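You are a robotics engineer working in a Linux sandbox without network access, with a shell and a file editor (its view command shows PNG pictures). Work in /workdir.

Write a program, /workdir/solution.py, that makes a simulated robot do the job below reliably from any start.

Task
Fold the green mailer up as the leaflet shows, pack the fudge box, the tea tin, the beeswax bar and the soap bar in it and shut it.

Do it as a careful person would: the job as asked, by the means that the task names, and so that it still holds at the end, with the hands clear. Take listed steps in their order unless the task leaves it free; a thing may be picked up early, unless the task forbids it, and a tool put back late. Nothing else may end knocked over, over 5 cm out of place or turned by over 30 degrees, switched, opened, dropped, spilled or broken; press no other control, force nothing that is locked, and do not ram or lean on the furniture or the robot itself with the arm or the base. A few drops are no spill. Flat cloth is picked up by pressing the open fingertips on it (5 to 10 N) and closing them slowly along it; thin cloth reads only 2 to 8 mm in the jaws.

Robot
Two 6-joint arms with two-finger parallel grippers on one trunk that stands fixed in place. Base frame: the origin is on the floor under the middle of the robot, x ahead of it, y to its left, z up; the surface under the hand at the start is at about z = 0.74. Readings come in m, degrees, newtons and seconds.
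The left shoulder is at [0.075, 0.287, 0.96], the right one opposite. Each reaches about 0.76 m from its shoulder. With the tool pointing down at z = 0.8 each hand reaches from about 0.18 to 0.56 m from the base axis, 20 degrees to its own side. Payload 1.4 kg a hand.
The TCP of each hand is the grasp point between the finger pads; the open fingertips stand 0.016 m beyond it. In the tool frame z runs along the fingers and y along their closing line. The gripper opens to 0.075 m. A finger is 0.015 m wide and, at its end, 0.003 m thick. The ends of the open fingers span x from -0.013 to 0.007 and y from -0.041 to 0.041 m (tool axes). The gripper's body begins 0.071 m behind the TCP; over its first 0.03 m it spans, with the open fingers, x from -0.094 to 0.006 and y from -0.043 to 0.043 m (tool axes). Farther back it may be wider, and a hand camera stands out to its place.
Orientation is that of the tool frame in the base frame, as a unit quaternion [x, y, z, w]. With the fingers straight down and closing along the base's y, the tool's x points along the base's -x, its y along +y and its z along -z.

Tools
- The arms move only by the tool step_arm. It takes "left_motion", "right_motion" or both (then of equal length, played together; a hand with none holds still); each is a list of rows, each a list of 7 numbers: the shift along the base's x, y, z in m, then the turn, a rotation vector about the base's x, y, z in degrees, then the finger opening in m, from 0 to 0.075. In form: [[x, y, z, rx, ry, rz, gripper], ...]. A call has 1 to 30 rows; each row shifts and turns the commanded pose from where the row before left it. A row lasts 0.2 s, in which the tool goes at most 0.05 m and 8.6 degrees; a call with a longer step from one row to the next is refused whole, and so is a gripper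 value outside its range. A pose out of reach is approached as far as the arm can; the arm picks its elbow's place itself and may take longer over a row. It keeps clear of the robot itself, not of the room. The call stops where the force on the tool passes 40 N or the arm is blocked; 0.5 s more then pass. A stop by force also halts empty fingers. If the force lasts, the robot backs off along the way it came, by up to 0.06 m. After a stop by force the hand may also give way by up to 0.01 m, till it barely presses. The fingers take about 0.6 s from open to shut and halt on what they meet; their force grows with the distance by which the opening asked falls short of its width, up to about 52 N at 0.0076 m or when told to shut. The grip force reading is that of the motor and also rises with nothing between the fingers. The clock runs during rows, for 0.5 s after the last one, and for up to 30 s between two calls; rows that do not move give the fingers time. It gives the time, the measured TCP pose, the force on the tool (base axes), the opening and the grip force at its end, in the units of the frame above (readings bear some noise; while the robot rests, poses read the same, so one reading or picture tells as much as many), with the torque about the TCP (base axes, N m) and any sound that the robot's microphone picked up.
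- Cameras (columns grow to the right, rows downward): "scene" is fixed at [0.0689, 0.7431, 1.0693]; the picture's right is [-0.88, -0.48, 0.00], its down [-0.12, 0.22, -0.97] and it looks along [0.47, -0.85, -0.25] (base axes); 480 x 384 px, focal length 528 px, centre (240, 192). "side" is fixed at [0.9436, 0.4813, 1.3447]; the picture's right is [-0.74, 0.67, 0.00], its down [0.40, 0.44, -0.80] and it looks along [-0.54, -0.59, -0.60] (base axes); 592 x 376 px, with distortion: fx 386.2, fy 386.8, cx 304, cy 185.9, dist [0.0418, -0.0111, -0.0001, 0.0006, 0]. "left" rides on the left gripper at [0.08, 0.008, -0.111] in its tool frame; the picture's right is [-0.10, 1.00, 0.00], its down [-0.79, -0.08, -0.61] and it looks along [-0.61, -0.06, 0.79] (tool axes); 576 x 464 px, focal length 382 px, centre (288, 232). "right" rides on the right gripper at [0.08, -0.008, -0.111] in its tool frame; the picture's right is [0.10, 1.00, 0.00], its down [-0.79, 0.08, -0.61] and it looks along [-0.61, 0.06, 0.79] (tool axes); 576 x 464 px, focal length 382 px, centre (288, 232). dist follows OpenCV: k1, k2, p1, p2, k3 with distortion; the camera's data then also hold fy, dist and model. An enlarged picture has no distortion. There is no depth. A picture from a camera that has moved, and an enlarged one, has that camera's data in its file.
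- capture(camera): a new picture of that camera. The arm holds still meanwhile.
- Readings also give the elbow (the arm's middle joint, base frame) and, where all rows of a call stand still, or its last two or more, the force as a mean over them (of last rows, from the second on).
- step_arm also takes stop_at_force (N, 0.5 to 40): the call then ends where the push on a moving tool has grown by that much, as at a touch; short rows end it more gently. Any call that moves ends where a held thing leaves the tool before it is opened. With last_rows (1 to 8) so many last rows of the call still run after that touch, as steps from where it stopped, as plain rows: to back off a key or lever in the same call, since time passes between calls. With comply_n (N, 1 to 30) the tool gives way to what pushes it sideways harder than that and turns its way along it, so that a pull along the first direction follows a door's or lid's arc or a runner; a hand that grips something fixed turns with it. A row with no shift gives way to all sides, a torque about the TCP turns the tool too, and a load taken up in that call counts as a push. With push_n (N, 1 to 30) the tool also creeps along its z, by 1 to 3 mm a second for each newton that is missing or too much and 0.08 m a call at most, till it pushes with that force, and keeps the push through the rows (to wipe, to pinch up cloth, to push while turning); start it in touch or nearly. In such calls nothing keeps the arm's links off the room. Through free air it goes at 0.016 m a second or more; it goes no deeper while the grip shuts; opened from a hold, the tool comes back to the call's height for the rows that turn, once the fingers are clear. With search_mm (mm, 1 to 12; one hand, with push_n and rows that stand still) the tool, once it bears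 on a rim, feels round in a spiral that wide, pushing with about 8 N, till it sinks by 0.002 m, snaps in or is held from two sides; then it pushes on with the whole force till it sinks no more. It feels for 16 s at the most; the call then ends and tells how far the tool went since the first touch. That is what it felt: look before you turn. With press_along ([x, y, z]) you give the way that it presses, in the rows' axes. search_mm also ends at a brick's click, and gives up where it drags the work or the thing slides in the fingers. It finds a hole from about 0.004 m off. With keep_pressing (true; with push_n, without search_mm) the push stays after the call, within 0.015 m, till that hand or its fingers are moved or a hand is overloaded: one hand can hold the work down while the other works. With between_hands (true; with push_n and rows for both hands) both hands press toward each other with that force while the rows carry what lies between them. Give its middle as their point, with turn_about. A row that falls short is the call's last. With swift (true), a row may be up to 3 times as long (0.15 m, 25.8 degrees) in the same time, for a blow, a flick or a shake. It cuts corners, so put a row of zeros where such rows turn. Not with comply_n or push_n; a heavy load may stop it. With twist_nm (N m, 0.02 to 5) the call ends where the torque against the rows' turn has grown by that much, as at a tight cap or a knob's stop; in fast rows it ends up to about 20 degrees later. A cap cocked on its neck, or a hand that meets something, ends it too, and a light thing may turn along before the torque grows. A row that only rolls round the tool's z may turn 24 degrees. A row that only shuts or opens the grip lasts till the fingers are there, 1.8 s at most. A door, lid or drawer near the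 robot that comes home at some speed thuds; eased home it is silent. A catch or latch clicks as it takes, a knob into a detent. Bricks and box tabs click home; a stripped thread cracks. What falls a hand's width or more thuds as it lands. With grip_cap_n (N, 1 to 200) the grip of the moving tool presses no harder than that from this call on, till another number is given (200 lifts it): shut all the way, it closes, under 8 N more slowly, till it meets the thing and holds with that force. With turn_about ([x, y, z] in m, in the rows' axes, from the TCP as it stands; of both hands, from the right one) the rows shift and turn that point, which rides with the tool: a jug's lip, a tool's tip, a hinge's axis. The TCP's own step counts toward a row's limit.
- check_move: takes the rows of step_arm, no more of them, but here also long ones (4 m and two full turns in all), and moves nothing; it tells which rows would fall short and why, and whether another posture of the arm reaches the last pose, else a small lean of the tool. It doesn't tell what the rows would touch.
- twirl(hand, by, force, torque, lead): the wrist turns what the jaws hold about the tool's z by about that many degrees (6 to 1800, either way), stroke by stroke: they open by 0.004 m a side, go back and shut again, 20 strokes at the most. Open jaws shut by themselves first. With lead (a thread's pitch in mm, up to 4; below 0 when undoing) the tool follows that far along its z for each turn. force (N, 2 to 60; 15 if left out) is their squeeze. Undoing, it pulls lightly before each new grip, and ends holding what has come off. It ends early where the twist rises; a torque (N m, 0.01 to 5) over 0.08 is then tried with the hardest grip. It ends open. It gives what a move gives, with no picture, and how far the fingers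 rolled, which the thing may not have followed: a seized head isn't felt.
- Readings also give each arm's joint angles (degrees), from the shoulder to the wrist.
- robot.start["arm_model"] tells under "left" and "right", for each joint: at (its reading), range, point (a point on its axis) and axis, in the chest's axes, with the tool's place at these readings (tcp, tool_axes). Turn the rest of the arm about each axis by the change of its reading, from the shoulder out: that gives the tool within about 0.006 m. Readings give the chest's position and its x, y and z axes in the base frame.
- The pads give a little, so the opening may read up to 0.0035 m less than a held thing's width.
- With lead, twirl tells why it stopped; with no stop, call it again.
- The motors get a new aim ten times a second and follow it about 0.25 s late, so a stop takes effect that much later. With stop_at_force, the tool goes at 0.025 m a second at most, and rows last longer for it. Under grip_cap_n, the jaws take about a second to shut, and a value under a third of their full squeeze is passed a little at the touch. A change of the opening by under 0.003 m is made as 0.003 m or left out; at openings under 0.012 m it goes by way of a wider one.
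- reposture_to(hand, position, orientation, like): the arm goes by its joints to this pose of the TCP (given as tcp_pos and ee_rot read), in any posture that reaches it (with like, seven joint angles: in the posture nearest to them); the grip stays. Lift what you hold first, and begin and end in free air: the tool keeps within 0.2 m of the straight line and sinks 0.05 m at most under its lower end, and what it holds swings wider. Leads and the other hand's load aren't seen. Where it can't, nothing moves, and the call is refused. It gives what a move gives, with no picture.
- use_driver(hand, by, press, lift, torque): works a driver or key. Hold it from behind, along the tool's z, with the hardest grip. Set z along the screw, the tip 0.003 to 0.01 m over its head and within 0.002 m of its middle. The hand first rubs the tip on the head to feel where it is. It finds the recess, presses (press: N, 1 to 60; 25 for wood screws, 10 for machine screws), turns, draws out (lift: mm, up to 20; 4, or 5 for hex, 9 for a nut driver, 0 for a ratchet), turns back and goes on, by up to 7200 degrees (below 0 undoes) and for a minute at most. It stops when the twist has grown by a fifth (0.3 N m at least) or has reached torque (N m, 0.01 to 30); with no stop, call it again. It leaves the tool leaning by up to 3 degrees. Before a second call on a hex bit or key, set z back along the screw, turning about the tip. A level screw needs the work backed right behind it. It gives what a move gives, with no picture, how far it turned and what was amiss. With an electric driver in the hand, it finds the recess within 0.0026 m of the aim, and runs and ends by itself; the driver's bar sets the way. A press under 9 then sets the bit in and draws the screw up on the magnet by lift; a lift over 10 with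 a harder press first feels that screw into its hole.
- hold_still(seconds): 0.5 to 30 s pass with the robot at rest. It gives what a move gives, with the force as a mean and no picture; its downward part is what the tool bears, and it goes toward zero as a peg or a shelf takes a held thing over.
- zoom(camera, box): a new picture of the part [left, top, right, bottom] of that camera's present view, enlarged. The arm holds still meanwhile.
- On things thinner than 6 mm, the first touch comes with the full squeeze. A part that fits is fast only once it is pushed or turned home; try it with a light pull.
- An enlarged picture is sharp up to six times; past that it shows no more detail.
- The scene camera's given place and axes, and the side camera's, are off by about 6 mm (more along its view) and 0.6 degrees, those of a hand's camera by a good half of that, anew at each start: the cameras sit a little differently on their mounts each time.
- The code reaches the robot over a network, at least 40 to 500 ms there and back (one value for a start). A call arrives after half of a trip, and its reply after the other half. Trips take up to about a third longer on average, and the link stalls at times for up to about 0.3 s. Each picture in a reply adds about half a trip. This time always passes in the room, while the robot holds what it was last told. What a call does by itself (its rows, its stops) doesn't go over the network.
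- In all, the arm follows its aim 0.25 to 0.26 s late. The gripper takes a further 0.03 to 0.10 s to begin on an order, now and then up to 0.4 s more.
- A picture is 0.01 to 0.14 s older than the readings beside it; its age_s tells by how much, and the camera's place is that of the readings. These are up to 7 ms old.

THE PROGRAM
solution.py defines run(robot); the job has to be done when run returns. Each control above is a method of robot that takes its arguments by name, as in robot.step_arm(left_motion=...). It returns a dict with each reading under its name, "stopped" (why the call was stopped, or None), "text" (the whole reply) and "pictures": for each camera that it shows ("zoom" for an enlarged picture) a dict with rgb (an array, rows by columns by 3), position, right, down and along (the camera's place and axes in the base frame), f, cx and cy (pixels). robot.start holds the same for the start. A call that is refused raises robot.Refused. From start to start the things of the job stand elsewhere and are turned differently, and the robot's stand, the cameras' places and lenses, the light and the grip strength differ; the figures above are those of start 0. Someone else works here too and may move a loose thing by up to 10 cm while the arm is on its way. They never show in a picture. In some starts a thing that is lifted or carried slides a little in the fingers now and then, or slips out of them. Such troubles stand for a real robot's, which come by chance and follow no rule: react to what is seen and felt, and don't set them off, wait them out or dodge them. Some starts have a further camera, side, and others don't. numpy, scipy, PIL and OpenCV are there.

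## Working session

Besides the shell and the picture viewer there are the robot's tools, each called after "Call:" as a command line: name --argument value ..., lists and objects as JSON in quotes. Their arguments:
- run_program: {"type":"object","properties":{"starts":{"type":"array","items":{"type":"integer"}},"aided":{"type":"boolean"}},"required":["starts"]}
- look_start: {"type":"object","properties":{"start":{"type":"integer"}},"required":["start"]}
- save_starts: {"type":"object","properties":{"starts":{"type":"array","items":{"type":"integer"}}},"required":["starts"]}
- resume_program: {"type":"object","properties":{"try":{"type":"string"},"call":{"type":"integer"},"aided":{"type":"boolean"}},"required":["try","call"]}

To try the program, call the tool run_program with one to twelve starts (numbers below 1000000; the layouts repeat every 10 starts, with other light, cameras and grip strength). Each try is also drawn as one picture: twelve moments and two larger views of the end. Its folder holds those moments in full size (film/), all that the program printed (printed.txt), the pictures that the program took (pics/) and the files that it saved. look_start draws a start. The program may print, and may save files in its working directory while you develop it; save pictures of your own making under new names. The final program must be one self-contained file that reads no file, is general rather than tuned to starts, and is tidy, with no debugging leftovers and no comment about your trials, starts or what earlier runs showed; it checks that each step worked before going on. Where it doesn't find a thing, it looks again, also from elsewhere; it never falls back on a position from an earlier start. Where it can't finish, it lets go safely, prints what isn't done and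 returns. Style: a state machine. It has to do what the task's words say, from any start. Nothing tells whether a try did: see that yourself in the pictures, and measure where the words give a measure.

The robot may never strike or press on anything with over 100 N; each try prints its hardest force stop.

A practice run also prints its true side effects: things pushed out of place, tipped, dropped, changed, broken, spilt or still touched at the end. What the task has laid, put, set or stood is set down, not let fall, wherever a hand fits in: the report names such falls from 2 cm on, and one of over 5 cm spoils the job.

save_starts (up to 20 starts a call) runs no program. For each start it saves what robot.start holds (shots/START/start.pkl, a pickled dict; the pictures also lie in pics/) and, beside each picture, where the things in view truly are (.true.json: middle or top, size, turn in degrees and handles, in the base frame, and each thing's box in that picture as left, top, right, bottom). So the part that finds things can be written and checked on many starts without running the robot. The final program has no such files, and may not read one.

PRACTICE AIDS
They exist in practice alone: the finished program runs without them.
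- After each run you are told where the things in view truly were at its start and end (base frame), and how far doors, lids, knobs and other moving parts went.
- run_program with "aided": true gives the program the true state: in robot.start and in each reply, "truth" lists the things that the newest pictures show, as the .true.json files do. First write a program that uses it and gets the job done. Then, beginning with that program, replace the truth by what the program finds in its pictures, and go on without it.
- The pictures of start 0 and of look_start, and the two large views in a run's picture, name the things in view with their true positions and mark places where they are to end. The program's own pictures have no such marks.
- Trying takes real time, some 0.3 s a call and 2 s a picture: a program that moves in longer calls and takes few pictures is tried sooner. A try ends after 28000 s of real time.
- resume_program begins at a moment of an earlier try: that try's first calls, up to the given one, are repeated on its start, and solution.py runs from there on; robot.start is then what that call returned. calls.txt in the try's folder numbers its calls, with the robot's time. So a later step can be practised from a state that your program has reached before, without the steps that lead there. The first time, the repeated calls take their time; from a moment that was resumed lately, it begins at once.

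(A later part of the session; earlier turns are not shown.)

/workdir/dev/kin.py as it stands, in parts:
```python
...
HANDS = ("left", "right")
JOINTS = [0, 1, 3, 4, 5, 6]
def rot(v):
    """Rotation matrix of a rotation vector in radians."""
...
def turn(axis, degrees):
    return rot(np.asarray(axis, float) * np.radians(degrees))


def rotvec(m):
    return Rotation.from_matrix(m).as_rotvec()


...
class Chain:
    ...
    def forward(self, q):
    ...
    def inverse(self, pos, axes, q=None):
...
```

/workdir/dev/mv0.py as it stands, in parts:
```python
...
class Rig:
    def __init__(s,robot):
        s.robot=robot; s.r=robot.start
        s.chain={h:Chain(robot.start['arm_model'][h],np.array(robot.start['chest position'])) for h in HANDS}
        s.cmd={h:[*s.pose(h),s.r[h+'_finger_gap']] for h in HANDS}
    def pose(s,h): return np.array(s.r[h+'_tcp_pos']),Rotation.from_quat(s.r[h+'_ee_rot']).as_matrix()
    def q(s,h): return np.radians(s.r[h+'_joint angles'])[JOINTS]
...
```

View /tmp/a.png

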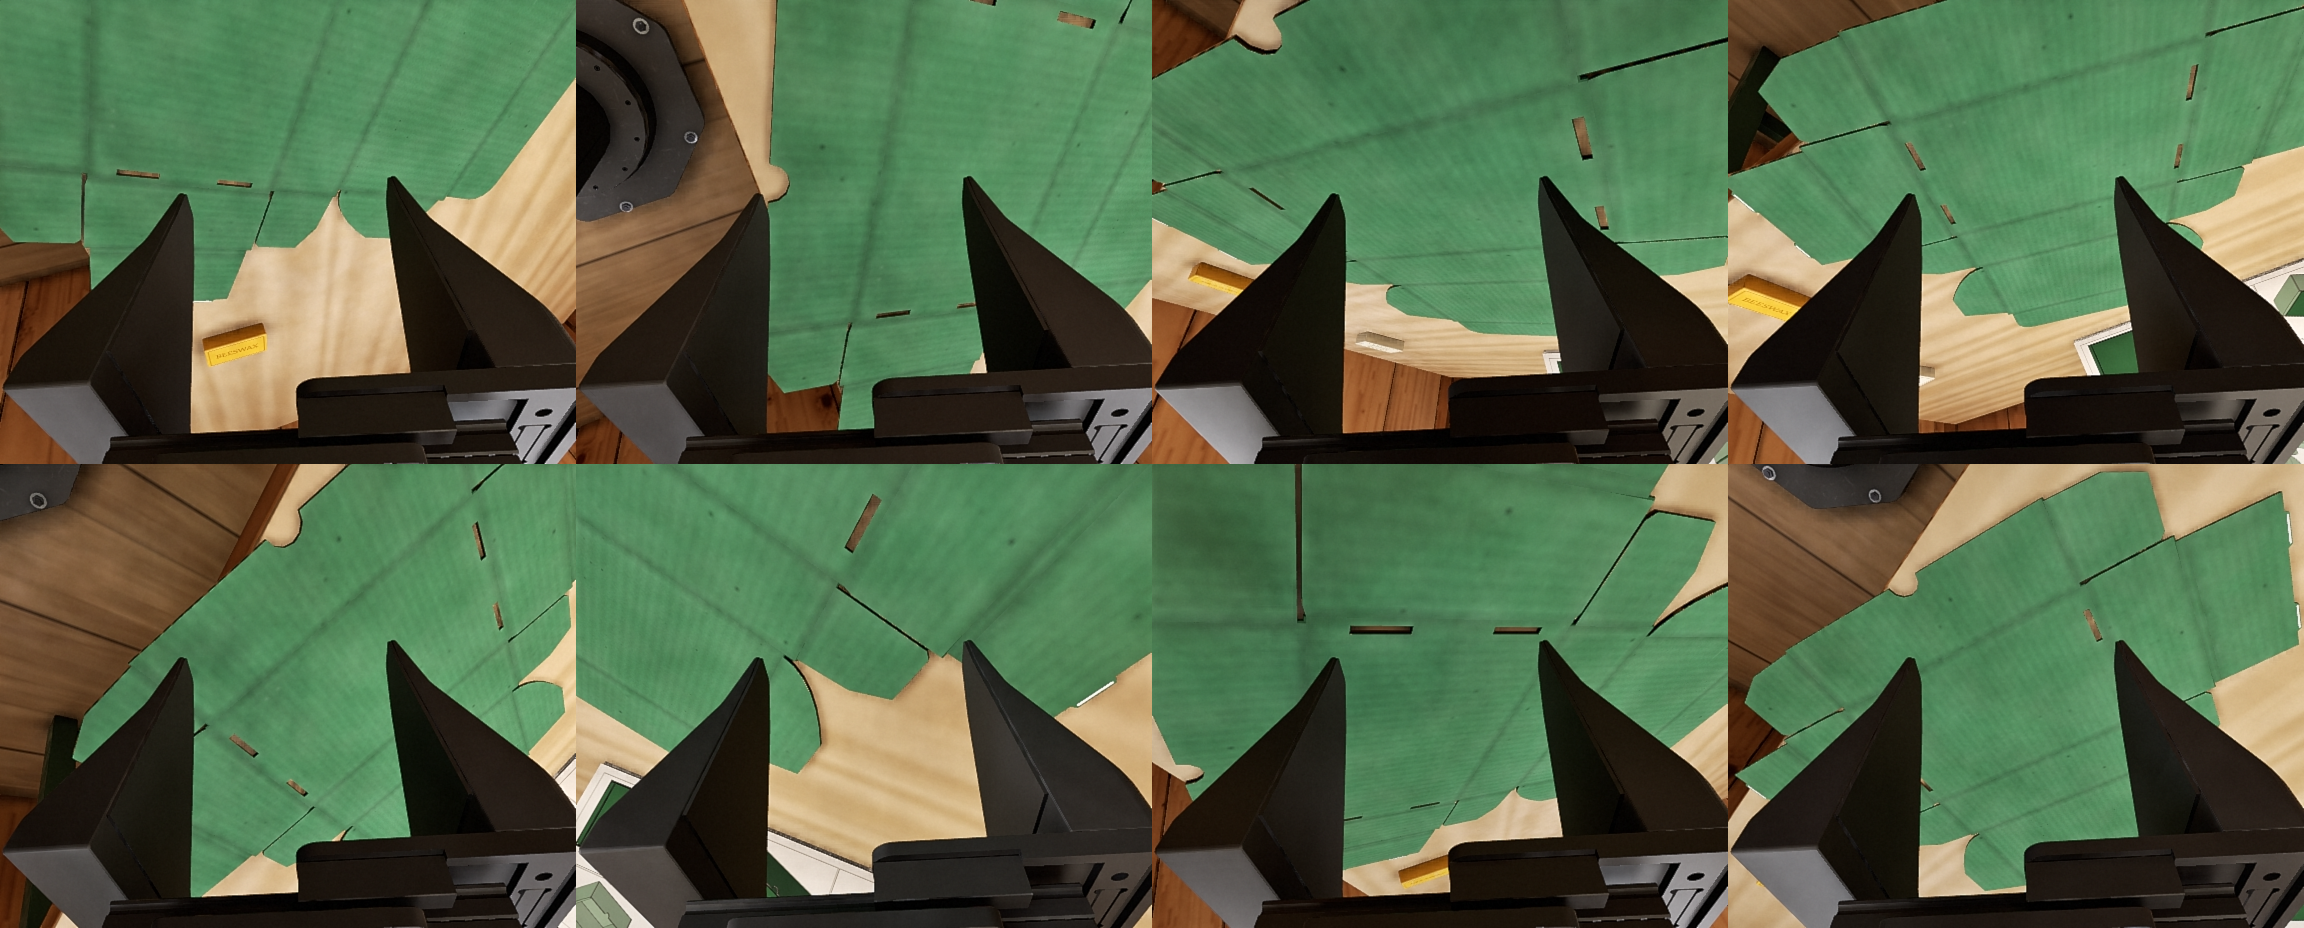

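```bash
cd /workdir/dev; cat > flat.py <<'E'
import cv2
from scipy.optimize import least_squares
from scipy.ndimage import map_coordinates, distance_transform_edt
from scipy.spatial import cKDTree
HALF=np.array([(0,-118.5),(4,-119.3),(7.8,-121.7),(10.2,-125.3),(11,-129.5),(105.5,-129.5),(105.5,-127),(143,-124.5),(166.5,-112),(166.5,-72),(164,-69.5),(106,-69.5),(106,-68),(171.5,-68),(171.5,-64.5),(238.5,-61),(238.5,61),(171.5,64.5),(171.5,68),(106,68),(106,69.5),(164,69.5),(166.5,72),(166.5,112),(143,124.5),(105.5,127),(105.5,129.5),(97.2,129.5),(97.2,131),(105,132),(120,142),(135,159),(150.3,187),(150.3,234),(97.2,253),(97.2,260),(92,260),(92,296),(90.5,304),(86,310),(80,314.5),(72,316),(0,316)])/1000
SLOT=np.array([(99.4,21),(99.4,48),(104,48),(104,21)])/1000
def loops():
    out=[np.vstack([HALF,(HALF*[-1,1])[-2:0:-1]])]
    for a in (1,-1):
        for b in (1,-1): out.append((SLOT*[a,b])[::a*b])
    return out
def samples(step=0.0005):
    P,N=[],[]
    for l in loops():
        for a,b in zip(l,np.roll(l,-1,0)):
            L=np.linalg.norm(b-a); n=max(1,int(L/step)); t=(np.arange(n)+.5)/n
            P.append(a+t[:,None]*(b-a)); N.append(np.tile([(b-a)[1]/L,-(b-a)[0]/L],(n,1)))
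    return np.vstack(P),np.vstack(N)
def cam(p):
    u,_,vt=np.linalg.svd(np.c_[p['right'],p['down'],p['along']]); return np.array(p['position'],float),u@vt
def green(rgb):
    x=rgb.astype('f4'); return x[...,1]-np.maximum(x[...,0],x[...,2])
def finger_pts(gap):
    out=[]
    for s in (1,-1):
        g=gap/2
        prof=[(0.006,-0.006,0.016,0.003),(0.006,-0.022,-0.002,0.007),(0.006,-0.05,-0.03,0.014),(0.006,-0.094,-0.05,0.023),(0.006,-0.094,-0.075,0.023)]
        for a,b in zip(prof,prof[1:]):
            out.append([(x,s*(g+t),z) for x0,x1,z,th in (a,b) for x in (x0,x1) for t in (0,th)])
    out.append([(x,y,z) for x in (0.008,-0.096) for y in (-0.05,0.05) for z in (-0.058,-0.09)])
    return np.array(out)
def self_mask(p,tcp,axes,gap,grow=14):
    c,R=cam(p); m=np.zeros(p['rgb'].shape[:2],'u1')
    for part in finger_pts(gap):
        d=(part@axes.T+tcp-c)@R; uv=d[:,:2]/np.maximum(d[:,2:],0.01)*p['f']+[p['cx'],p['cy']]
        cv2.fillConvexPoly(m,cv2.convexHull(uv.astype('i4')),1)
    return cv2.dilate(m,cv2.getStructuringElement(cv2.MORPH_ELLIPSE,(2*grow+1,)*2))
def edges(p,mask=None):
    g=cv2.GaussianBlur(green(p['rgb']),(0,0),0.7); lev=np.median(g[g>18]) 
    hi=cv2.dilate(g,np.ones((7,7),'u1')); lo=cv2.erode(g,np.ones((7,7),'u1'))
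    f=g-(hi+np.minimum(lo,0))/2
    m=((f>0)&(hi>0.5*lev)&(g>0.15*lev))
    b=m&~cv2.erode(m.astype('u1'),cv2.getStructuringElement(cv2.MORPH_CROSS,(3,3)),borderValue=1).astype(bool)
    b&=lo<0.3*hi
    b[:3]=b[-3:]=0; b[:,:3]=b[:,-3:]=0
    if mask is not None: b&=mask==0
    y,x=np.nonzero(b); gx=cv2.Sobel(g,cv2.CV_32F,1,0)[y,x]/8; gy=cv2.Sobel(g,cv2.CV_32F,0,1)[y,x]/8
    n=np.hypot(gx,gy)+1e-6; d=np.clip(f[y,x]/n,-1,1.2)
    nr=-np.c_[gx,gy]/n[:,None]
    return np.c_[x,y]+nr*d[:,None]+0.5,nr
SP,SN=samples()
def match(p,c,R,uv,nr,M):
    """M: origin, axes of card top"""
    o,A=M
    def pr(P): d=(P-c)@R; return d[:,:2]/np.maximum(d[:,2:],1e-3)*p['f']+[p['cx'],p['cy']]
    W=o+SP@A[:,:2].T; T=np.c_[-SN[:,1],SN[:,0]]@A[:,:2].T
    a=pr(W); t=pr(W+1e-4*T)-a; t/=np.linalg.norm(t,axis=1)[:,None]+1e-12; n=np.c_[-t[:,1],t[:,0]]
    return a,n
def fit_cam(p,c,R,M,uv,nr,scales=(30,20,12,8,5,3,2,1.5,1,1,1)):
    o,A=M; W=o+SP@A[:,:2].T; c0,R0=c.copy(),R.copy()
    for s in scales:
        a,n=match(p,c,R,uv,nr,M)
        k=cKDTree(np.c_[a,n*max(s,4)*2]).query(np.c_[uv,nr*max(s,4)*2])[1]
        e=((uv-a[k])*n[k]).sum(1); dist=np.linalg.norm(uv-a[k],axis=1)
        w=1/(1+(dist/s/1.5)**2)**2*((nr*n[k]).sum(1)>0.7)
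        d=(W[k]-c)@R; f=p['f']
        gd=np.c_[n[k]*f/d[:,2:],-(n[k]*d[:,:2]).sum(1)*f/d[:,2]**2]@R.T
        J=np.c_[-gd,np.cross(gd,W[k]-c)]
        H=(J*w[:,None]).T@J/(s*s*20); pri=np.diag([1/0.02**2]*3+[1/0.07**2]*3)
        x=np.linalg.solve(H+pri,(J*w[:,None]).T@e/(s*s*20)-pri@np.r_[c-c0,rotvec(R@R0.T)])
        c=c+x[:3]; R=rot(x[3:])@R
    return c,R,H,w.sum()/len(w),np.sqrt((w*e*e).sum()/w.sum())
E
cat > /tmp/g.py <<'E'
exec(open('/workdir/dev/kin.py').read()); exec(open('/workdir/dev/flat.py').read())
import pickle,glob
np.set_printoptions(precision=1,suppress=True,linewidth=200)
st,out=pickle.load(open(glob.glob('/workdir/runs/005*/out.pkl')[0],'rb'))
M=(np.array([0.433,-0.01,0.743]),turn(Z,-111.1))
res=[];rect=[]
for o in out:
    p=o['pic'];h=o['h'];r=o['r']; t=np.array(r[h+'_tcp_pos']);A=Rotation.from_quat(r[h+'_ee_rot']).as_matrix()
    m=self_mask(p,t,A,0.075); uv,nr=edges(p,m); c0,R0=cam(p)
    c,R,H,fr,rms=fit_cam(p,c0,R0,M,uv,nr)
    tt=c+R@R0.T@(t-c0); sd=np.sqrt(np.diag(np.linalg.inv(H+1e-3*np.eye(6))))
    print(h[0],'%.2f %.2f'%(fr,rms),'tip',(tt-t)*1000,'rot',np.degrees(rotvec(R@R0.T)),'sd %.1f'%(sd[:3].max()*1000))
    res.append((h,r,o['cmd'],c0,R0,c,R,H,fr))
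    s=0.0002;U,V=np.meshgrid(np.arange(-0.25,0.25,s),np.arange(0.33,-0.14,-s)); W=M[0]+U[...,None]*M[1][:,0]+V[...,None]*M[1][:,1]
    if fr>0.6:
        d=(W-c)@R; x=(d[...,0]/d[...,2]*p['f']+p['cx']-.5).astype('f4'); y=(d[...,1]/d[...,2]*p['f']+p['cy']-.5).astype('f4')
        w=cv2.remap(1-m,x,y,0)*(d[...,2]>0.02)*((c[2]-0.743)/np.linalg.norm(d,axis=2)**3)**2
        im=cv2.remap(p['rgb'],x,y,cv2.INTER_LINEAR)
        if not rect: rect=[0,0]
        rect=[rect[0]+(im*w[...,None]).astype('f4'),rect[1]+w.astype('f4')]
pickle.dump((st['arm_model'],res),open('/tmp/res.pkl','wb'))
S=rect[0]+rect[0][:,::-1]; w=rect[1]+rect[1][:,::-1]
im=(S/(w[...,None]+1e-9)).astype('u1').copy(); np.save('/tmp/rect.npy',im)
for l in loops(): cv2.polylines(im,[np.int32(np.c_[(l[:,0]+0.25)/s,(0.33-l[:,1])/s]*16)],True,(255,0,0),1,cv2.LINE_AA,4)
cv2.imwrite('/tmp/a.png',np.hstack([im[:1175,1230:2130],im[1175:2350,1630:]])[...,::-1])
E
python3 /tmp/g.py | awk 'NR%2==0'
```

```text
l 0.85 0.34 tip [  9.8  17.2 -12.4] rot [3.9 2.6 1.4] sd 1.2
l 0.77 0.46 tip [ 10.6  16.8 -12.3] rot [4.  2.8 1.3] sd 1.1
l 0.66 0.46 tip [ 0.7  6.  -9.7] rot [1.6 4.2 0.9] sd 1.7
l 0.79 0.43 tip [ 5.2 12.1 -7.2] rot [3.  3.  1.5] sd 1.3
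l 0.80 0.32 tip [ 13.9  19.1 -19.2] rot [4.1 3.  1. ] sd 0.8
l 0.80 0.42 tip [ 8.2 15.3 -8.3] rot [4.1 3.  1.6] sd 1.8
l 0.78 0.46 tip [ -2.1   2.8 -13.7] rot [1.3 4.5 1.2] sd 0.6
l 0.80 0.43 tip [ 6.3 11.6 -6.6] rot [3.1 3.2 1.6] sd 1.5
l 0.85 0.36 tip [  6.9  14.5 -10. ] rot [3.2 3.5 1.3] sd 1.0
l 0.80 0.40 tip [ 1.3  5.  -4.7] rot [2.3 4.1 1.2] sd 1.2
l 0.82 0.42 tip [ -3.6   1.2 -10.6] rot [1.2 4.4 1.2] sd 0.7
r 0.84 0.38 tip [ 6.  -0.8 -1. ] rot [ 1.2 -0.1  2.4] sd 1.2
r 0.77 0.45 tip [5.  5.7 0.3] rot [1.  0.2 2.9] sd 0.6
r 0.72 0.44 tip [ 3.9 -3.4 -0.5] rot [ 2.  -1.1  1.8] sd 0.8
r 0.77 0.37 tip [ 0.9 -6.2 -3.2] rot [-0.7  0.6  3.1] sd 0.8
r 0.68 0.39 tip [ 2.9 -6.1 -2. ] rot [0.7 0.  2.7] sd 1.2
r 0.55 0.39 tip [5.6 3.1 2.1] rot [ 0.  -0.2  3.1] sd 0.8
r 0.71 0.46 tip [ 1.9 -4.4 -3.4] rot [0.1 0.6 3. ] sd 1.2
r 0.79 0.44 tip [4.8 4.2 0.2] rot [ 1.4 -0.2  2.1] sd 1.1
r 0.72 0.39 tip [ 6.   2.6 -2.4] rot [0.6 1.1 2.6] sd 1.4
r 0.79 0.39 tip [ 5.9 -5.8 -2. ] rot [-0.  -0.   2.9] sd 0.7
r 0.71 0.54 tip [ 8.   2.1 -4.6] rot [0.5 1.5 1.8] sd 3.3
```

View /tmp/a.png

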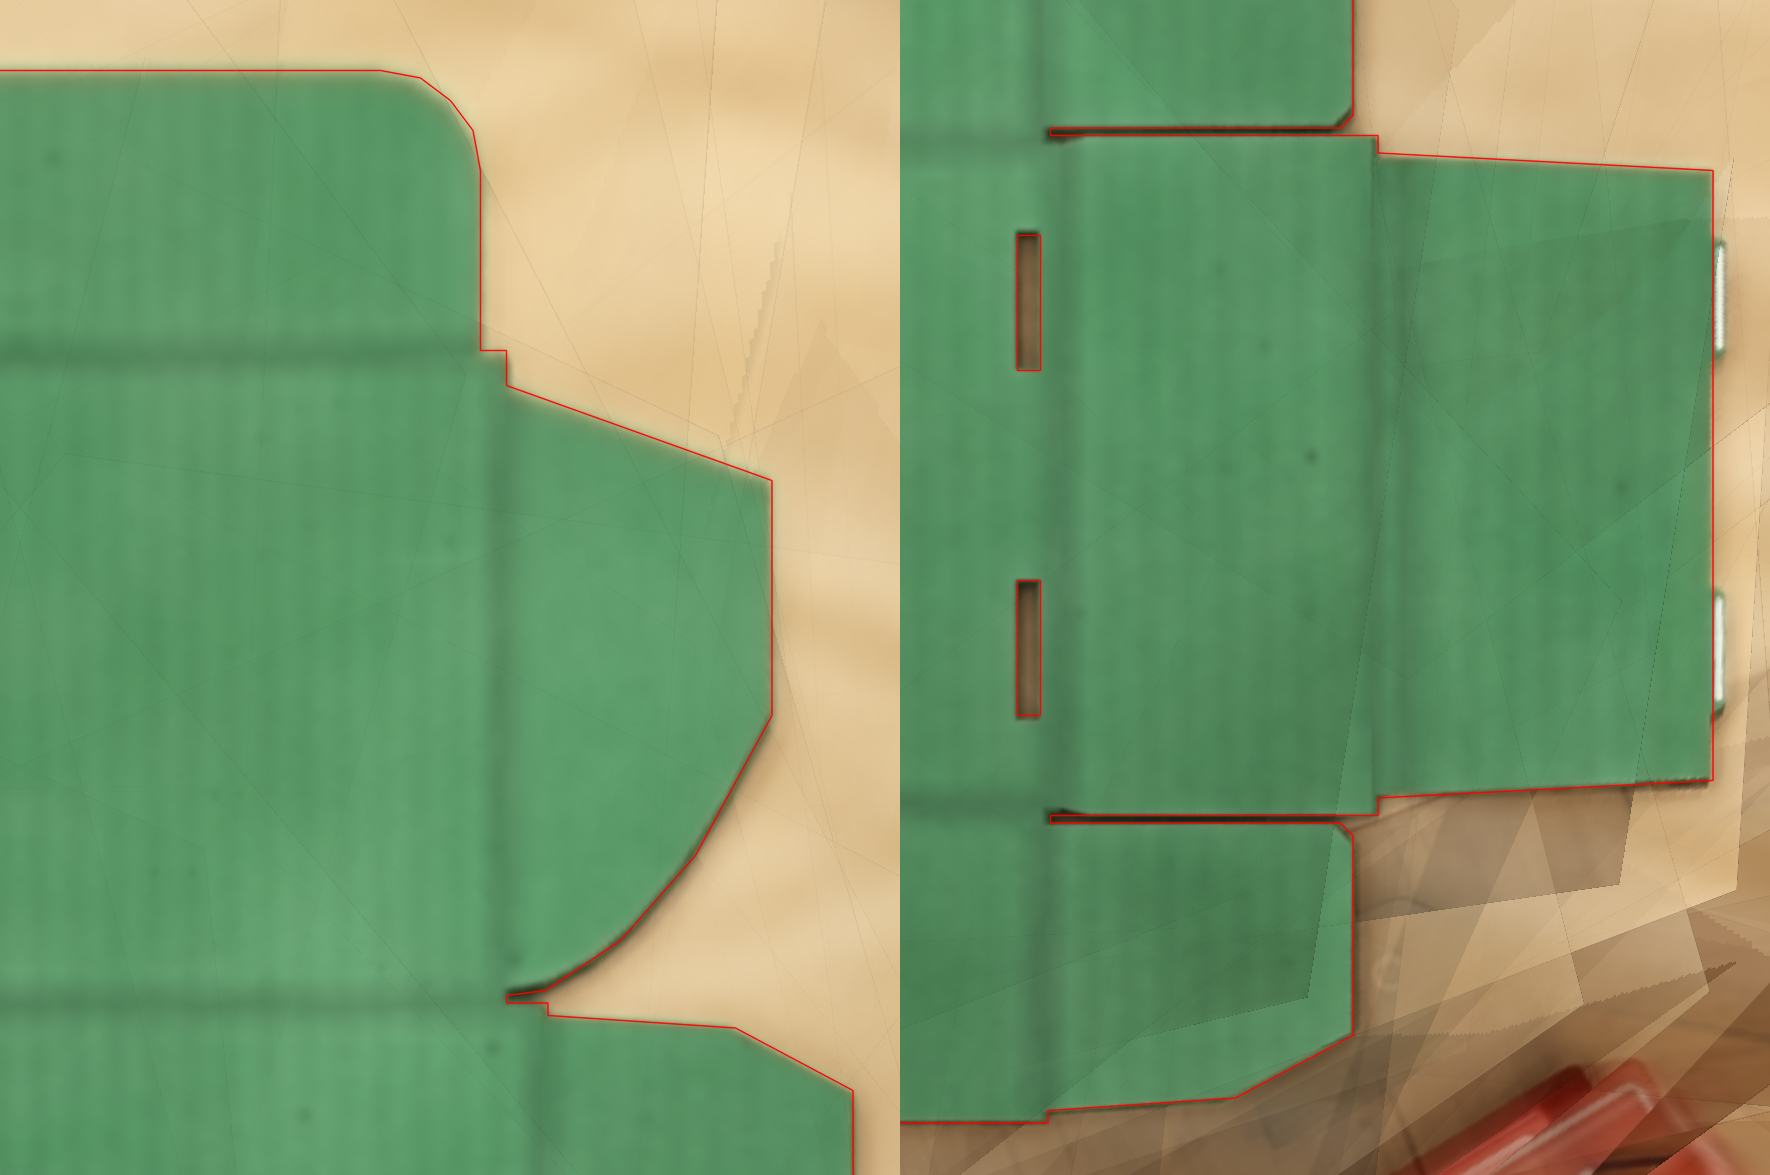

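```bash
cd /workdir/dev; cat > /tmp/g2.py <<'E'
exec(open('/workdir/dev/kin.py').read()); exec(open('/workdir/dev/flat.py').read())
import pickle
np.set_printoptions(precision=2,suppress=True,linewidth=200)
model,res=pickle.load(open('/tmp/res.pkl','rb'))
for h in HANDS:
  ch=Chain(model[h],np.array([0,0,0.96])); D=[]
  for hh,r,cmd,c0,R0,c,R,H,fr in res:
    if hh!=h or fr<0.5: continue
    t=np.array(r[h+'_tcp_pos']);A=Rotation.from_quat(r[h+'_ee_rot']).as_matrix()
    q=np.radians(r[h+'_joint angles'])[JOINTS]; p,a,pts,ax=ch.forward(q)
    qc,_=ch.inverse(cmd[0],cmd[1],q)
    com=[(pts[1]+pts[2])/2,(pts[2]+pts[3])/2,pts[4],p+a@[-0.044,0,-0.1]]; ms=[1.2,0.9,0.6,0.8]
    tau=np.array([sum(m*np.cross(cm-pts[j],[0,0,-9.8])@ax[j] for k,(m,cm) in enumerate(zip(ms,com)) if j<=[1,2,3,5][k]) for j in range(6)])
    D.append((q,A.T@(c0-t),A.T@R0,c,R,H,tau,qc-q,p-t,np.degrees(rotvec(a@A.T))))
  print(h,'fk-vs-read',np.std([d[8] for d in D],0)*1000,np.mean([d[8] for d in D],0)*1000,np.std([d[9] for d in D],0),'mount',D[0][1]*1000,D[5][1]*1000)
  mc=np.mean([d[1] for d in D],0); mR=Rotation.from_matrix([d[2] for d in D]).mean().as_matrix()
  for name,sig in (('off+mount',[0.05]*6+[0.004]*3+[0.01]*3+[1e-6]*18),('+sag',[0.05]*6+[0.004]*3+[0.01]*3+[0.01]*6+[1e-6]*12),('+lash',[0.05]*6+[0.004]*3+[0.01]*3+[0.01]*6+[0.02]*6+[1e-6]*6),('+base',[0.05]*6+[0.004]*3+[0.01]*3+[0.01]*6+[0.02]*6+[0.003]*3+[0.005]*3)):
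    def f(x,raw=False):
        o=[]
        for q,_,_,c,R,H,tau,lag,*_ in D:
            p,a,_,_=ch.forward(q+x[:6]+x[12:18]*tau+x[18:24]*np.tanh(lag/0.002))
            b=ch.point[0]; p=b+rot(x[27:30])@(p-b)+x[24:27]; a=rot(x[27:30])@a
            cc=p+a@(mc+x[6:9]); RR=a@rot(x[9:12])@mR
            e=np.r_[cc-c,rotvec(RR@R.T)]
            if raw: o.append(np.r_[e[:3]+np.cross(e[3:],p-cc),np.degrees(e[3:])/1000]*1000)
            else: o.append(np.linalg.cholesky(np.linalg.inv(np.linalg.inv(H*4)+np.diag([0.0005**2]*3+[0.002**2]*3))).T@e)
        return np.array(o) if raw else np.r_[np.concatenate(o),x/sig]
    s=least_squares(f,np.zeros(30),x_scale=sig,loss='soft_l1'); x=s.x
    print(name,'cost %.0f'%s.cost,'rms',np.sqrt((f(x,True)**2).mean(0)),'\n   dq',np.degrees(x[:6]),'mount',x[6:9]*1000,np.degrees(x[9:12]),'\n   sag',np.degrees(x[12:18]),'lash',np.degrees(x[18:24]),'base',x[24:27]*1000,np.degrees(x[27:]))
  print(np.degrees(np.std([d[7] for d in D],0)),np.degrees(np.mean([d[7] for d in D],0)),np.mean([d[6] for d in D],0),np.std([d[6] for d in D],0))
E
python3 /tmp/g2.py
```

```text
left fk-vs-read [0.2  0.22 0.33] [-0.06  0.01  0.01] [0.06 0.06 0.04] mount [  79.85    8.16 -111.76] [  80.76    6.61 -111.41]
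off+mount cost 260 rms [2.19 4.55 2.36 0.3  0.31 0.22] 
   dq [-1.49  2.19 -3.04  5.51  0.03 -0.3 ] mount [-5.39  2.71  8.96] [-0.09  0.15 -0.1 ] 
   sag [ 0. -0. -0.  0. -0. -0.] lash [-0. -0.  0. -0.  0. -0.] base [ 0. -0.  0.] [ 0. -0.  0.]
+sag cost 229 rms [1.47 4.04 1.92 0.48 0.21 0.2 ] 
   dq [-1.54  2.77 -2.52  4.94  0.03 -0.35] mount [-4.72  2.22  9.97] [-0.07  0.28 -0.08] 
   sag [ 0.   -0.07 -0.16  1.31 -0.64 -0.  ] lash [-0. -0.  0. -0. -0. -0.] base [ 0. -0.  0.] [ 0. -0.  0.]
+lash cost 210 rms [1.62 3.6  1.77 0.44 0.21 0.23] 
   dq [-1.57  3.16 -4.56  5.1   0.05 -0.31] mount [-4.63  1.98  9.09] [-0.08  0.18 -0.07] 
   sag [ 0.   -0.1   0.27  0.9  -0.56 -0.  ] lash [-0.22  0.02  0.16 -0.06 -0.05 -0.04] base [ 0. -0.  0.] [ 0. -0.  0.]
+base cost 51 rms [0.88 0.57 0.54 0.15 0.19 0.13] 
   dq [-0.37 -0.85 -0.1   3.66 -0.56  0.99] mount [-2.5   0.32  6.45] [-0.11  0.08 -0.06] 
   sag [0.   0.04 0.24 0.73 0.34 0.  ] lash [-0.1  -0.05  0.02 -0.04 -0.04 -0.02] base [19.07 -0.64 -2.21] [ 0.62 -0.48  0.  ]
[0.23 0.8  0.68 0.5  0.48 0.51] [-0.11  0.49 -0.54  0.03 -0.04 -0.21] [0.   8.8  4.82 0.55 0.04 0.  ] [0.   1.15 0.27 0.23 0.13 0.  ]
right fk-vs-read [0.24 0.2  0.27] [-0.07  0.09  0.01] [0.06 0.06 0.06] mount [  82.25   -8.35 -111.15] [  81.43   -9.3  -110.58]
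off+mount cost 107 rms [1.19 1.52 0.99 0.27 0.18 0.23] 
   dq [-0.67  0.41  0.02 -0.01 -1.53 -3.16] mount [-3.67 -3.34  0.19] [-0.05 -0.28  0.04] 
   sag [-0.  0.  0.  0.  0.  0.] lash [-0. -0. -0.  0. -0. -0.] base [ 0. -0. -0.] [-0. -0. -0.]
+sag cost 103 rms [1.11 1.54 0.96 0.28 0.15 0.23] 
   dq [-0.69  0.2  -0.82 -0.05 -1.52 -3.16] mount [-3.6  -3.26  0.8 ] [-0.08 -0.29  0.04] 
   sag [0.   0.01 0.18 0.12 0.07 0.  ] lash [-0. -0. -0.  0. -0. -0.] base [ 0. -0.  0.] [-0. -0. -0.]
+lash cost 85 rms [0.94 1.33 0.97 0.26 0.14 0.19] 
   dq [-0.73  0.11 -0.56 -0.04 -1.51 -3.13] mount [-3.74 -3.47  0.99] [-0.06 -0.29  0.04] 
   sag [-0.    0.02  0.13  0.16  0.01  0.  ] lash [-0.21 -0.06 -0.03  0.04 -0.04 -0.04] base [ 0. -0.  0.] [-0. -0. -0.]
+base cost 54 rms [0.89 1.02 0.59 0.16 0.12 0.14] 
   dq [-0.34  0.1   0.08 -0.19 -2.15 -2.55] mount [-3.89 -3.5   1.12] [-0.04 -0.26  0.05] 
   sag [-0.    0.05  0.07  0.34  0.1   0.  ] lash [-0.17 -0.03 -0.02 -0.01 -0.06 -0.05] base [ 3.43 -2.55 -1.27] [-0.36 -0.97 -0.  ]
[0.23 0.92 0.7  0.4  0.48 0.49] [-0.19 -0.15  0.52 -0.2  -0.09 -0.28] [ 0.    8.23  4.81  0.65  0.06 -0.  ] [0.   1.48 0.36 0.25 0.1  0.  ]
```

```bash
cd /workdir/dev; python3 - <<'E'
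s=open('/tmp/g2.py').read()
s=s.replace("q=np.radians(r[h+'_joint angles'])[JOINTS]; p,a,pts,ax=ch.forward(q)","""q=np.radians(r[h+'_joint angles'])[JOINTS]
    if not D:
        s0=pickle.load(open('/workdir/shots/4/start.pkl','rb')); cc,RR=cam(s0['pictures'][h]); A0=Rotation.from_quat(s0[h+'_ee_rot']).as_matrix(); m0=A0.T@(cc-s0[h+'_tcp_pos']); R00=A0.T@RR; print(m0*1000,R00.T.ravel()*100)
    A=R0@R00.T; t=c0-A@m0; q,_=ch.inverse(t,A,q); p,a,pts,ax=ch.forward(q)""")
a=s.index("(('off+mount'"); b=s.index(":\n    def f")
s=s[:a]+"""[(n,[0.05]*6+[0.004]*3+[0.01]*3+[sg]*6+[la]*6+[0.03]*3+[br]*3) for n,sg,la,br in (('off',1e-6,1e-6,1e-6),('sag',0.01,1e-6,1e-6),('lash',0.01,0.005,1e-6),('rot',0.01,0.005,0.02))]"""+s[b:]
open('/tmp/g2.py','w').write(s)
E
python3 /tmp/g2.py
```

```text
[  80.19    7.37 -111.76] [ -9.61  99.54   0.01 -78.76  -7.6  -61.14 -60.86  -5.89  79.13]
left fk-vs-read [0. 0. 0.] [-0.  0.  0.] [0. 0. 0.] mount [  80.19    7.37 -111.76] [  80.19    7.37 -111.76]
off cost 107 rms [0.96 0.98 1.46 0.24 0.32 0.2 ] 
   dq [-0.47 -0.48  1.13  3.99  0.07  0.7 ] mount [-3.32  0.28  5.25] [-0.16  0.19 -0.05] 
   sag [ 0.  0.  0.  0.  0. -0.] lash [-0. -0.  0. -0. -0. -0.] base [17.61 -1.8  -3.23] [ 0. -0.  0.]
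sag cost 93 rms [0.79 0.83 1.34 0.22 0.28 0.21] 
   dq [-0.44 -1.22  1.15  3.83  0.05  0.74] mount [-3.11 -0.05  7.61] [-0.2   0.16 -0.03] 
   sag [-0.    0.08 -0.08  0.89  0.46 -0.  ] lash [-0. -0.  0. -0. -0. -0.] base [17.31 -0.75 -2.29] [ 0. -0.  0.]
lash cost 75 rms [0.71 0.71 1.19 0.19 0.23 0.18] 
   dq [-0.51 -0.73 -0.56  3.81  0.08  0.72] mount [-3.05 -0.04  6.43] [-0.19  0.09 -0.03] 
   sag [ 0.    0.07  0.27  0.57  0.5  -0.  ] lash [-0.15 -0.11  0.07 -0.02 -0.04 -0.04] base [16.56 -0.83 -1.65] [ 0. -0.  0.]
rot cost 38 rms [0.82 0.53 0.5  0.15 0.17 0.12] 
   dq [-0.34 -0.84  0.31  3.89 -0.5   0.96] mount [-3.01  0.13  5.29] [-0.1   0.05 -0.05] 
   sag [-0.    0.04  0.13  0.62  0.3   0.  ] lash [-0.11 -0.06 -0.   -0.01 -0.05 -0.  ] base [18.7  -0.17 -3.96] [ 0.61 -0.45  0.05]
[0.26 0.8  0.69 0.51 0.47 0.5 ] [-0.15  0.46 -0.5   0.11 -0.01 -0.21] [0.   8.81 4.83 0.56 0.04 0.  ] [0.   1.15 0.27 0.23 0.13 0.  ]
[  82.22   -8.62 -110.28] [  9.68  99.53  -0.02 -78.62   7.63 -61.33 -61.04   5.95  78.99]
right fk-vs-read [0. 0. 0.] [-0. -0.  0.] [0. 0. 0.] mount [  82.22   -8.62 -110.28] [  82.22   -8.62 -110.28]
off cost 96 rms [1.15 1.38 1.04 0.23 0.16 0.22] 
   dq [-0.21  0.06  0.45 -0.15 -1.44 -2.73] mount [-2.33 -2.89 -0.33] [ 0.01 -0.28  0.03] 
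   sag [-0.  0.  0.  0.  0.  0.] lash [-0. -0.  0.  0. -0. -0.] base [ 4.57 -0.95 -0.44] [-0. -0. -0.]
sag cost 89 rms [1.09 1.37 1.01 0.24 0.12 0.22] 
   dq [-0.19 -0.95  0.49 -0.18 -1.44 -2.72] mount [-2.16 -2.85  0.48] [-0.03 -0.3   0.03] 
   sag [-0.    0.06  0.08  0.17  0.3   0.  ] lash [-0. -0.  0.  0. -0. -0.] base [ 6.15 -0.3  -1.08] [-0. -0. -0.]
lash cost 81 rms [1.   1.27 1.   0.23 0.12 0.22] 
   dq [-0.29 -0.96  0.44 -0.14 -1.44 -2.75] mount [-1.8  -2.91  0.31] [-0.02 -0.28  0.03] 
   sag [-0.    0.07  0.06  0.28 -0.16  0.  ] lash [-0.15 -0.03  0.01  0.06 -0.11 -0.08] base [ 5.9  -0.26 -1.33] [-0. -0. -0.]
rot cost 48 rms [0.97 0.95 0.55 0.14 0.12 0.13] 
   dq [-0.32 -0.09  0.58 -0.1  -2.3  -2.51] mount [-2.14 -3.03  0.38] [-0.05 -0.23  0.04] 
   sag [ 0.    0.07 -0.02  0.46 -0.16  0.  ] lash [-0.17 -0.02  0.02  0.02 -0.13 -0.08] base [ 6.42 -1.22 -2.63] [-0.33 -1.27 -0.05]
[0.24 0.86 0.73 0.43 0.48 0.58] [-0.3  -0.04  0.49 -0.35 -0.18 -0.31] [ 0.    8.22  4.81  0.65  0.05 -0.  ] [0.   1.49 0.36 0.25 0.1  0.  ]
```

```bash
cd /workdir/dev; cat > /tmp/g3.py <<'E'
exec(open('/workdir/dev/kin.py').read())
import pickle
np.set_printoptions(precision=2,suppress=True,linewidth=200)
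model,res=pickle.load(open('/tmp/res.pkl','rb'))
for h in HANDS:
  ch=Chain(model[h],np.array([0,0,0.96])); L=[];T=[];DQ=[];prev=None
  for hh,r,cmd,*_ in res:
    if hh!=h: continue
    q=np.radians(r[h+'_joint angles'])[JOINTS]; p,a,pts,ax=ch.forward(q); qc,_=ch.inverse(cmd[0],cmd[1],q)
    J=np.vstack([np.cross(ax,p-pts).T,ax.T]); T.append(J.T@np.r_[r[h+'_mean force'],r[h+'_torque']]); L.append(qc-q); DQ.append(0*q if prev is None else q-prev); prev=q
  L=np.array(L);T=np.array(T);DQ=np.array(DQ)
  for j in range(6):
    k=np.polyfit(L[:,j],T[:,j],1); s=np.sign(DQ[1:,j]); b=np.polyfit(s,np.degrees(L[1:,j]),1)
    print(h,j,'K',k,'corr %.2f'%np.corrcoef(L[:,j],T[:,j])[0,1],'lag=',b,'resid %.2f'%np.std(np.degrees(L[1:,j])-np.polyval(b,s)))
E
python3 /tmp/g3.py
```

```text
left 0 K [-46.18  -0.05] corr -0.45 lag= [ 0.18 -0.16] resid 0.16
left 1 K [36.27  0.09] corr 0.75 lag= [0.58 0.5 ] resid 0.58
left 2 K [-122.27   -0.5 ] corr -0.77 lag= [ 0.46 -0.5 ] resid 0.52
left 3 K [113.05   0.42] corr 0.70 lag= [0.26 0.  ] resid 0.43
left 4 K [ 0.57 -0.01] corr 0.05 lag= [ 0.46 -0.13] resid 0.16
left 5 K [-10.96  -0.07] corr -0.51 lag= [ 0.49 -0.12] resid 0.17
right 0 K [-26.55  -0.11] corr -0.36 lag= [ 0.17 -0.21] resid 0.15
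right 1 K [6.76 0.26] corr 0.16 lag= [ 0.57 -0.23] resid 0.71
right 2 K [-64.63   1.02] corr -0.51 lag= [0.2  0.59] resid 0.64
right 3 K [95.98  0.71] corr 0.58 lag= [ 0.2  -0.21] resid 0.34
right 4 K [-0.    0.01] corr -0.00 lag= [ 0.39 -0.01] resid 0.27
right 5 K [-7.79 -0.05] corr -0.41 lag= [ 0.48 -0.19] resid 0.16
```

```bash
cd /workdir/dev; cat > a_math.py <<'E'
import cv2
import numpy as np
from scipy.optimize import least_squares
from scipy.spatial import cKDTree
from scipy.spatial.transform import Rotation

# ---------------------------------------------------------------- geometry

X, Y, Z = np.eye(3)
MM = 0.001


def vec(*values):
    return np.array(values, float)


def unit(v):
    return v / np.linalg.norm(v)


def rot(v):
    """Rotation matrix of a rotation vector in radians."""
    return cv2.Rodrigues(np.asarray(v, float))[0]


def turn(axis, degrees):
    return rot(np.asarray(axis, float) * np.radians(degrees))


def rotvec(matrix):
    return Rotation.from_matrix(matrix).as_rotvec()


def orthonormal(matrix):
    u, _, vt = np.linalg.svd(matrix)
    return u @ vt


def wrap(degrees):
    return (degrees + 180) % 360 - 180


def polar(degrees):
    return vec(np.cos(np.radians(degrees)), np.sin(np.radians(degrees)), 0)


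def azimuth(v):
    return np.degrees(np.arctan2(v[1], v[0]))


def aim(heading, lean=0.0, bank=0.0):
    """Tool axes with the fingers' sloping edge toward `heading`.

    The fingers point down, then forward by `lean` and to the left by `bank` (degrees).
    """
    return turn(Z, heading) @ turn(X, bank) @ turn(Y, -lean) @ np.diag([-1.0, 1.0, -1.0])


class Frame:
    """A rigid placement: an origin and axes (the columns of a matrix)."""

    def __init__(self, origin=(0, 0, 0), axes=np.eye(3)):
        self.origin, self.axes = np.array(origin, float), axes

    def __matmul__(self, other):
        if isinstance(other, Frame):
            return Frame(self @ other.origin, self.axes @ other.axes)
        return np.asarray(other) @ self.axes.T + self.origin

    def inverse(self):
        return Frame(-self.origin @ self.axes, self.axes.T)

    def shifted(self, by):
        return Frame(self.origin + by, self.axes)

    def nudged(self, step):
        """Shifted by step[:3] and turned about its origin by the rotation vector step[3:]."""
        return Frame(self.origin + step[:3], rot(step[3:]) @ self.axes)

    def minus(self, other):
        """The step that nudges `other` into this frame."""
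        return np.r_[self.origin - other.origin, rotvec(self.axes @ other.axes.T)]

    def blend(self, other, share):
        return self.nudged(share * other.minus(self))

    @property
    def yaw(self):
        return azimuth(self.axes[:, 0])


def swing(point, axis, degrees):
    """The motion that turns about a line."""
    axes = turn(axis, degrees)
    return Frame(point - axes @ point, axes)
E
cat > b_arm.py <<'E'


# ---------------------------------------------------------------- the arms

SIDE = {"left": 1, "right": -1}
JOINTS = [0, 1, 3, 4, 5, 6]
TIP = Frame((0, 0, 0.016))
OPEN, SHUT = 0.075, 0.0
STIFFNESS = vec(80, 80, 80, 10, 10, 10)           # N m per radian, joint by joint
DRAG = np.radians([0.15, 0.5, 0.45, 0.3, 0.4, 0.45])  # how far a joint trails its command
LINK_MASS = (1.2, 0.9, 0.6, 0.8)

# The arm's error terms and their spreads: joint zeros, sag, backlash, base and camera mount.
ZERO, SAG, LASH, BASE, MOUNT = (slice(6 * k, 6 * k + 6) for k in range(5))
ERROR_SPREAD = np.r_[np.radians([0.7, 0.7, 0.7, 3, 3, 3]), np.radians([0.01, 0.06, 0.1, 0.4, 0.3, 0.01]),
                     np.radians([0.1] * 6), [0.015] * 3, np.radians([0.8] * 3),
                     [0.003] * 3, np.radians([0.4] * 3)]


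def finger_hulls(gap):
    """Convex pieces of the fingers and their rail, in the fingertip frame."""
    sections = [(0.0, -0.006, 0.003), (-0.018, -0.022, 0.007), (-0.046, -0.05, 0.014),
                (-0.066, -0.094, 0.023), (-0.088, -0.094, 0.023)]
    hulls = [[(x, side * (gap / 2 + y), z) for z, back, thick in pair for x in (0.006, back) for y in (0, thick)]
             for side in (1, -1) for pair in zip(sections, sections[1:])]
    hulls.append([(x, y, z) for x in (0.008, -0.096) for y in (-0.05, 0.05) for z in (-0.074, -0.106)])
    return np.array(hulls)


class Arm:
    """One arm: its kinematics as read, and the errors that lie between reading and truth."""

    def __init__(self, name, start):
        model, chest = start["arm_model"][name], vec(*start["chest position"])
        self.name, self.side = name, SIDE[name]
        self.at = np.radians(model["at"])[JOINTS]
        self.range = np.radians(model["range"])[JOINTS]
        self.points = np.array(model["point"])[JOINTS] + chest
        self.axes = np.array([unit(a) for a in np.array(model["axis"])[JOINTS]])
        self.rest = Frame(model["tcp"] + chest, orthonormal(np.array(model["tool_axes"]).T)) @ TIP
        self.error = np.zeros(30)
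        self.read(start)
        self.mount = self.reading.inverse() @ camera_frame(start["pictures"][name])
        self.command, self.sent = self.q.copy(), self.reading
        self.wanted, self.trim = self.q.copy(), np.zeros(6)
        self.grip, self.force = self.gap, np.zeros(3)

    def read(self, reply):
        name = self.name
        self.reading = Frame(reply[name + "_tcp_pos"], Rotation.from_quat(reply[name + "_ee_rot"]).as_matrix()) @ TIP
        self.q = self.solve(self.reading, np.radians(reply[name + "_joint angles"])[JOINTS])[0]
        self.gap = reply[name + "_finger_gap"]

    def chain(self, q):
        """The fingertip frame, and each joint's point and axis, at joint angles q."""
        axes, shift = np.eye(3), np.zeros(3)
        points, lines = np.empty((6, 3)), np.empty((6, 3))
        for j, (line, point, angle) in enumerate(zip(self.axes, self.points, q - self.at)):
            points[j], lines[j] = axes @ point + shift, axes @ line
            axes = axes @ rot(line * angle)
            shift = points[j] - axes @ point
        return Frame(shift, axes) @ self.rest, points, lines

    def jacobian(self, q):
        tip, points, lines = self.chain(q)
        return tip, np.vstack([np.cross(lines, tip.origin - points).T, lines.T])

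    def solve(self, goal, q):
        """Joint angles for a fingertip frame, and by how much they miss it (m)."""
        weight = vec(1, 1, 1, 0.2, 0.2, 0.2)
        for _ in range(40):
            tip, jacobian = self.jacobian(q)
            miss, jacobian = goal.minus(tip) * weight, jacobian * weight[:, None]
            if miss @ miss < 1e-10:
                break
            step = np.linalg.solve(jacobian.T @ jacobian + 1e-5 * np.eye(6), jacobian.T @ miss)
            q = np.clip(q + step * min(1, 0.4 / (np.abs(step).max() + 1e-9)), *self.range.T)
        return q, np.linalg.norm(miss)

    def gravity(self, q):
        tip, points, lines = self.chain(q)
        centres = [points[1:3].mean(0), points[2:4].mean(0), points[4], tip @ vec(-0.044, 0, -0.116)]
        weights = 9.8 * np.array(LINK_MASS)[:, None] * (np.arange(6) <= np.array([[1], [2], [3], [5]]))
        arms = np.array(centres)[:, None] - points
        return (weights * (arms[..., 0] * lines[:, 1] - arms[..., 1] * lines[:, 0])).sum(0)

    def footing(self, error):
        axes = rot(error[BASE][3:])
        return Frame(self.points[0] - axes @ self.points[0] + error[BASE][:3], axes)

    def true_tip(self, q, lag, error, torque=None):
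        torque = self.gravity(q) if torque is None else torque
        bent = q + error[ZERO] + error[SAG] * torque + error[LASH] * np.tanh(lag / 0.002)
        return self.footing(error) @ self.chain(bent)[0]

    def true_mount(self, error):
        return self.mount.nudged(error[MOUNT])

    @property
    def tip(self):
        """Where the fingertips truly are."""
        return self.true_tip(self.q, self.command - self.q, self.error)

    @property
    def goal(self):
        """Where the fingertips are meant to be."""
        return self.true_tip(self.wanted, np.zeros(6), self.error)

    def angles_for(self, goal, near=None):
        """The joint readings that put the fingertips truly at `goal`, and the miss (m)."""
        near = self.wanted if near is None else near
        q, miss = self.solve(self.footing(self.error).inverse() @ goal, near + self.error[ZERO])
        q = q - self.error[ZERO] - self.error[SAG] * self.gravity(q)
        return q, miss + 0.2 * np.abs(q - np.clip(q, *self.range.T)).max()

    def slack(self, goal):
        """The least distance of a joint from its end at `goal` (degrees); negative if out of reach."""
        reach = goal.origin - self.points[0]
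        seed = np.radians([-self.side * azimuth(reach), 40, 80, 50, 90, 0])
        q, miss = self.angles_for(goal, seed)
        if miss > 0.0005:
            return -1000 * miss
        return np.degrees(min(np.abs(q[:, None] - self.range).min(), (q[2] - np.radians(20))))
E
cat > /tmp/g.py <<'E'
exec(open('/workdir/dev/a_math.py').read()); exec(open('/workdir/dev/b_arm.py').read())
import pickle
def camera_frame(p): return Frame(p['position'],orthonormal(np.c_[p['right'],p['down'],p['along']]))
np.set_printoptions(precision=1,suppress=True,linewidth=200)
ims=[]
for h in SIDE:
  row=[]
  for s in range(10):
    st=pickle.load(open(f'/workdir/shots/{s}/start.pkl','rb')); a=Arm(h,st); p=st['pictures'][h]
    for sg in (1,-1):
        d=a.mount.inverse()@vec(0.006,sg*0.0387,0); uv=d[:2]/d[2]*p['f']+[p['cx'],p['cy']]
        x,y=uv.astype(int); c=cv2.resize(p['rgb'][y-22:y+23,x-22:x+23],None,fx=2,fy=2,interpolation=0).copy(); c[44:46,44:46]=[255,0,0]; row.append(c)
    print(h,s,a.mount.origin*1000,p['f'],p['rgb'].shape,uv,st[h+'_finger_gap'])
  ims.append(np.hstack(row))
cv2.imwrite('/tmp/a.png',np.vstack(ims)[...,::-1])
E
python3 /tmp/g.py
```

```text
left 0 [  80.5    8.3 -127.5] 382.5 (464, 576, 3) [187.  191.2] 0.075
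left 1 [  80.6    7.4 -127.4] 382.5 (464, 576, 3) [188.8 191.5] 0.075
left 2 [  80.7    7.6 -127.4] 382.5 (464, 576, 3) [187.7 191.6] 0.0749
left 3 [  80.6    8.4 -127.5] 382.5 (464, 576, 3) [186.  192.4] 0.075
left 4 [  80.2    7.4 -127.8] 382.5 (464, 576, 3) [188.6 190.4] 0.075
left 5 [  79.9    7.9 -127.4] 382.5 (464, 576, 3) [187.5 189.2] 0.075
left 6 [  80.1    7.5 -127.6] 382.5 (464, 576, 3) [187.6 190.1] 0.075
left 7 [  80.     7.2 -127.8] 382.5 (464, 576, 3) [188.7 189.6] 0.0749
left 8 [  80.2    7.4 -127.6] 382.5 (464, 576, 3) [188.1 190.3] 0.075
left 9 [  79.8    8.1 -127.7] 382.5 (464, 576, 3) [185.8 189.6] 0.075
right 0 [  78.9   -6.9 -126.2] 382.5 (464, 576, 3) [184.9 171.8] 0.075
right 1 [  82.4   -7.8 -125.8] 382.5 (464, 576, 3) [186.3 181.4] 0.075
right 2 [  81.5   -7.6 -126.7] 382.5 (464, 576, 3) [185.3 177.7] 0.0749
right 3 [  79.5   -6.3 -126.5] 382.5 (464, 576, 3) [182.3 174. ] 0.075
right 4 [  82.2   -8.6 -126.3] 382.5 (464, 576, 3) [189.1 179.5] 0.075
right 5 [  79.2   -8.8 -126.3] 382.5 (464, 576, 3) [189.1 172.3] 0.075
right 6 [  80.1   -9.6 -126.6] 382.5 (464, 576, 3) [190.3 175.2] 0.075
right 7 [  81.    -9.7 -126.3] 382.5 (464, 576, 3) [192.  177.1] 0.0749
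right 8 [  81.5   -9.  -126.3] 382.5 (464, 576, 3) [189.9 177.9] 0.075
right 9 [  78.5   -8.2 -126.6] 382.5 (464, 576, 3) [186.9 170.9] 0.075
```

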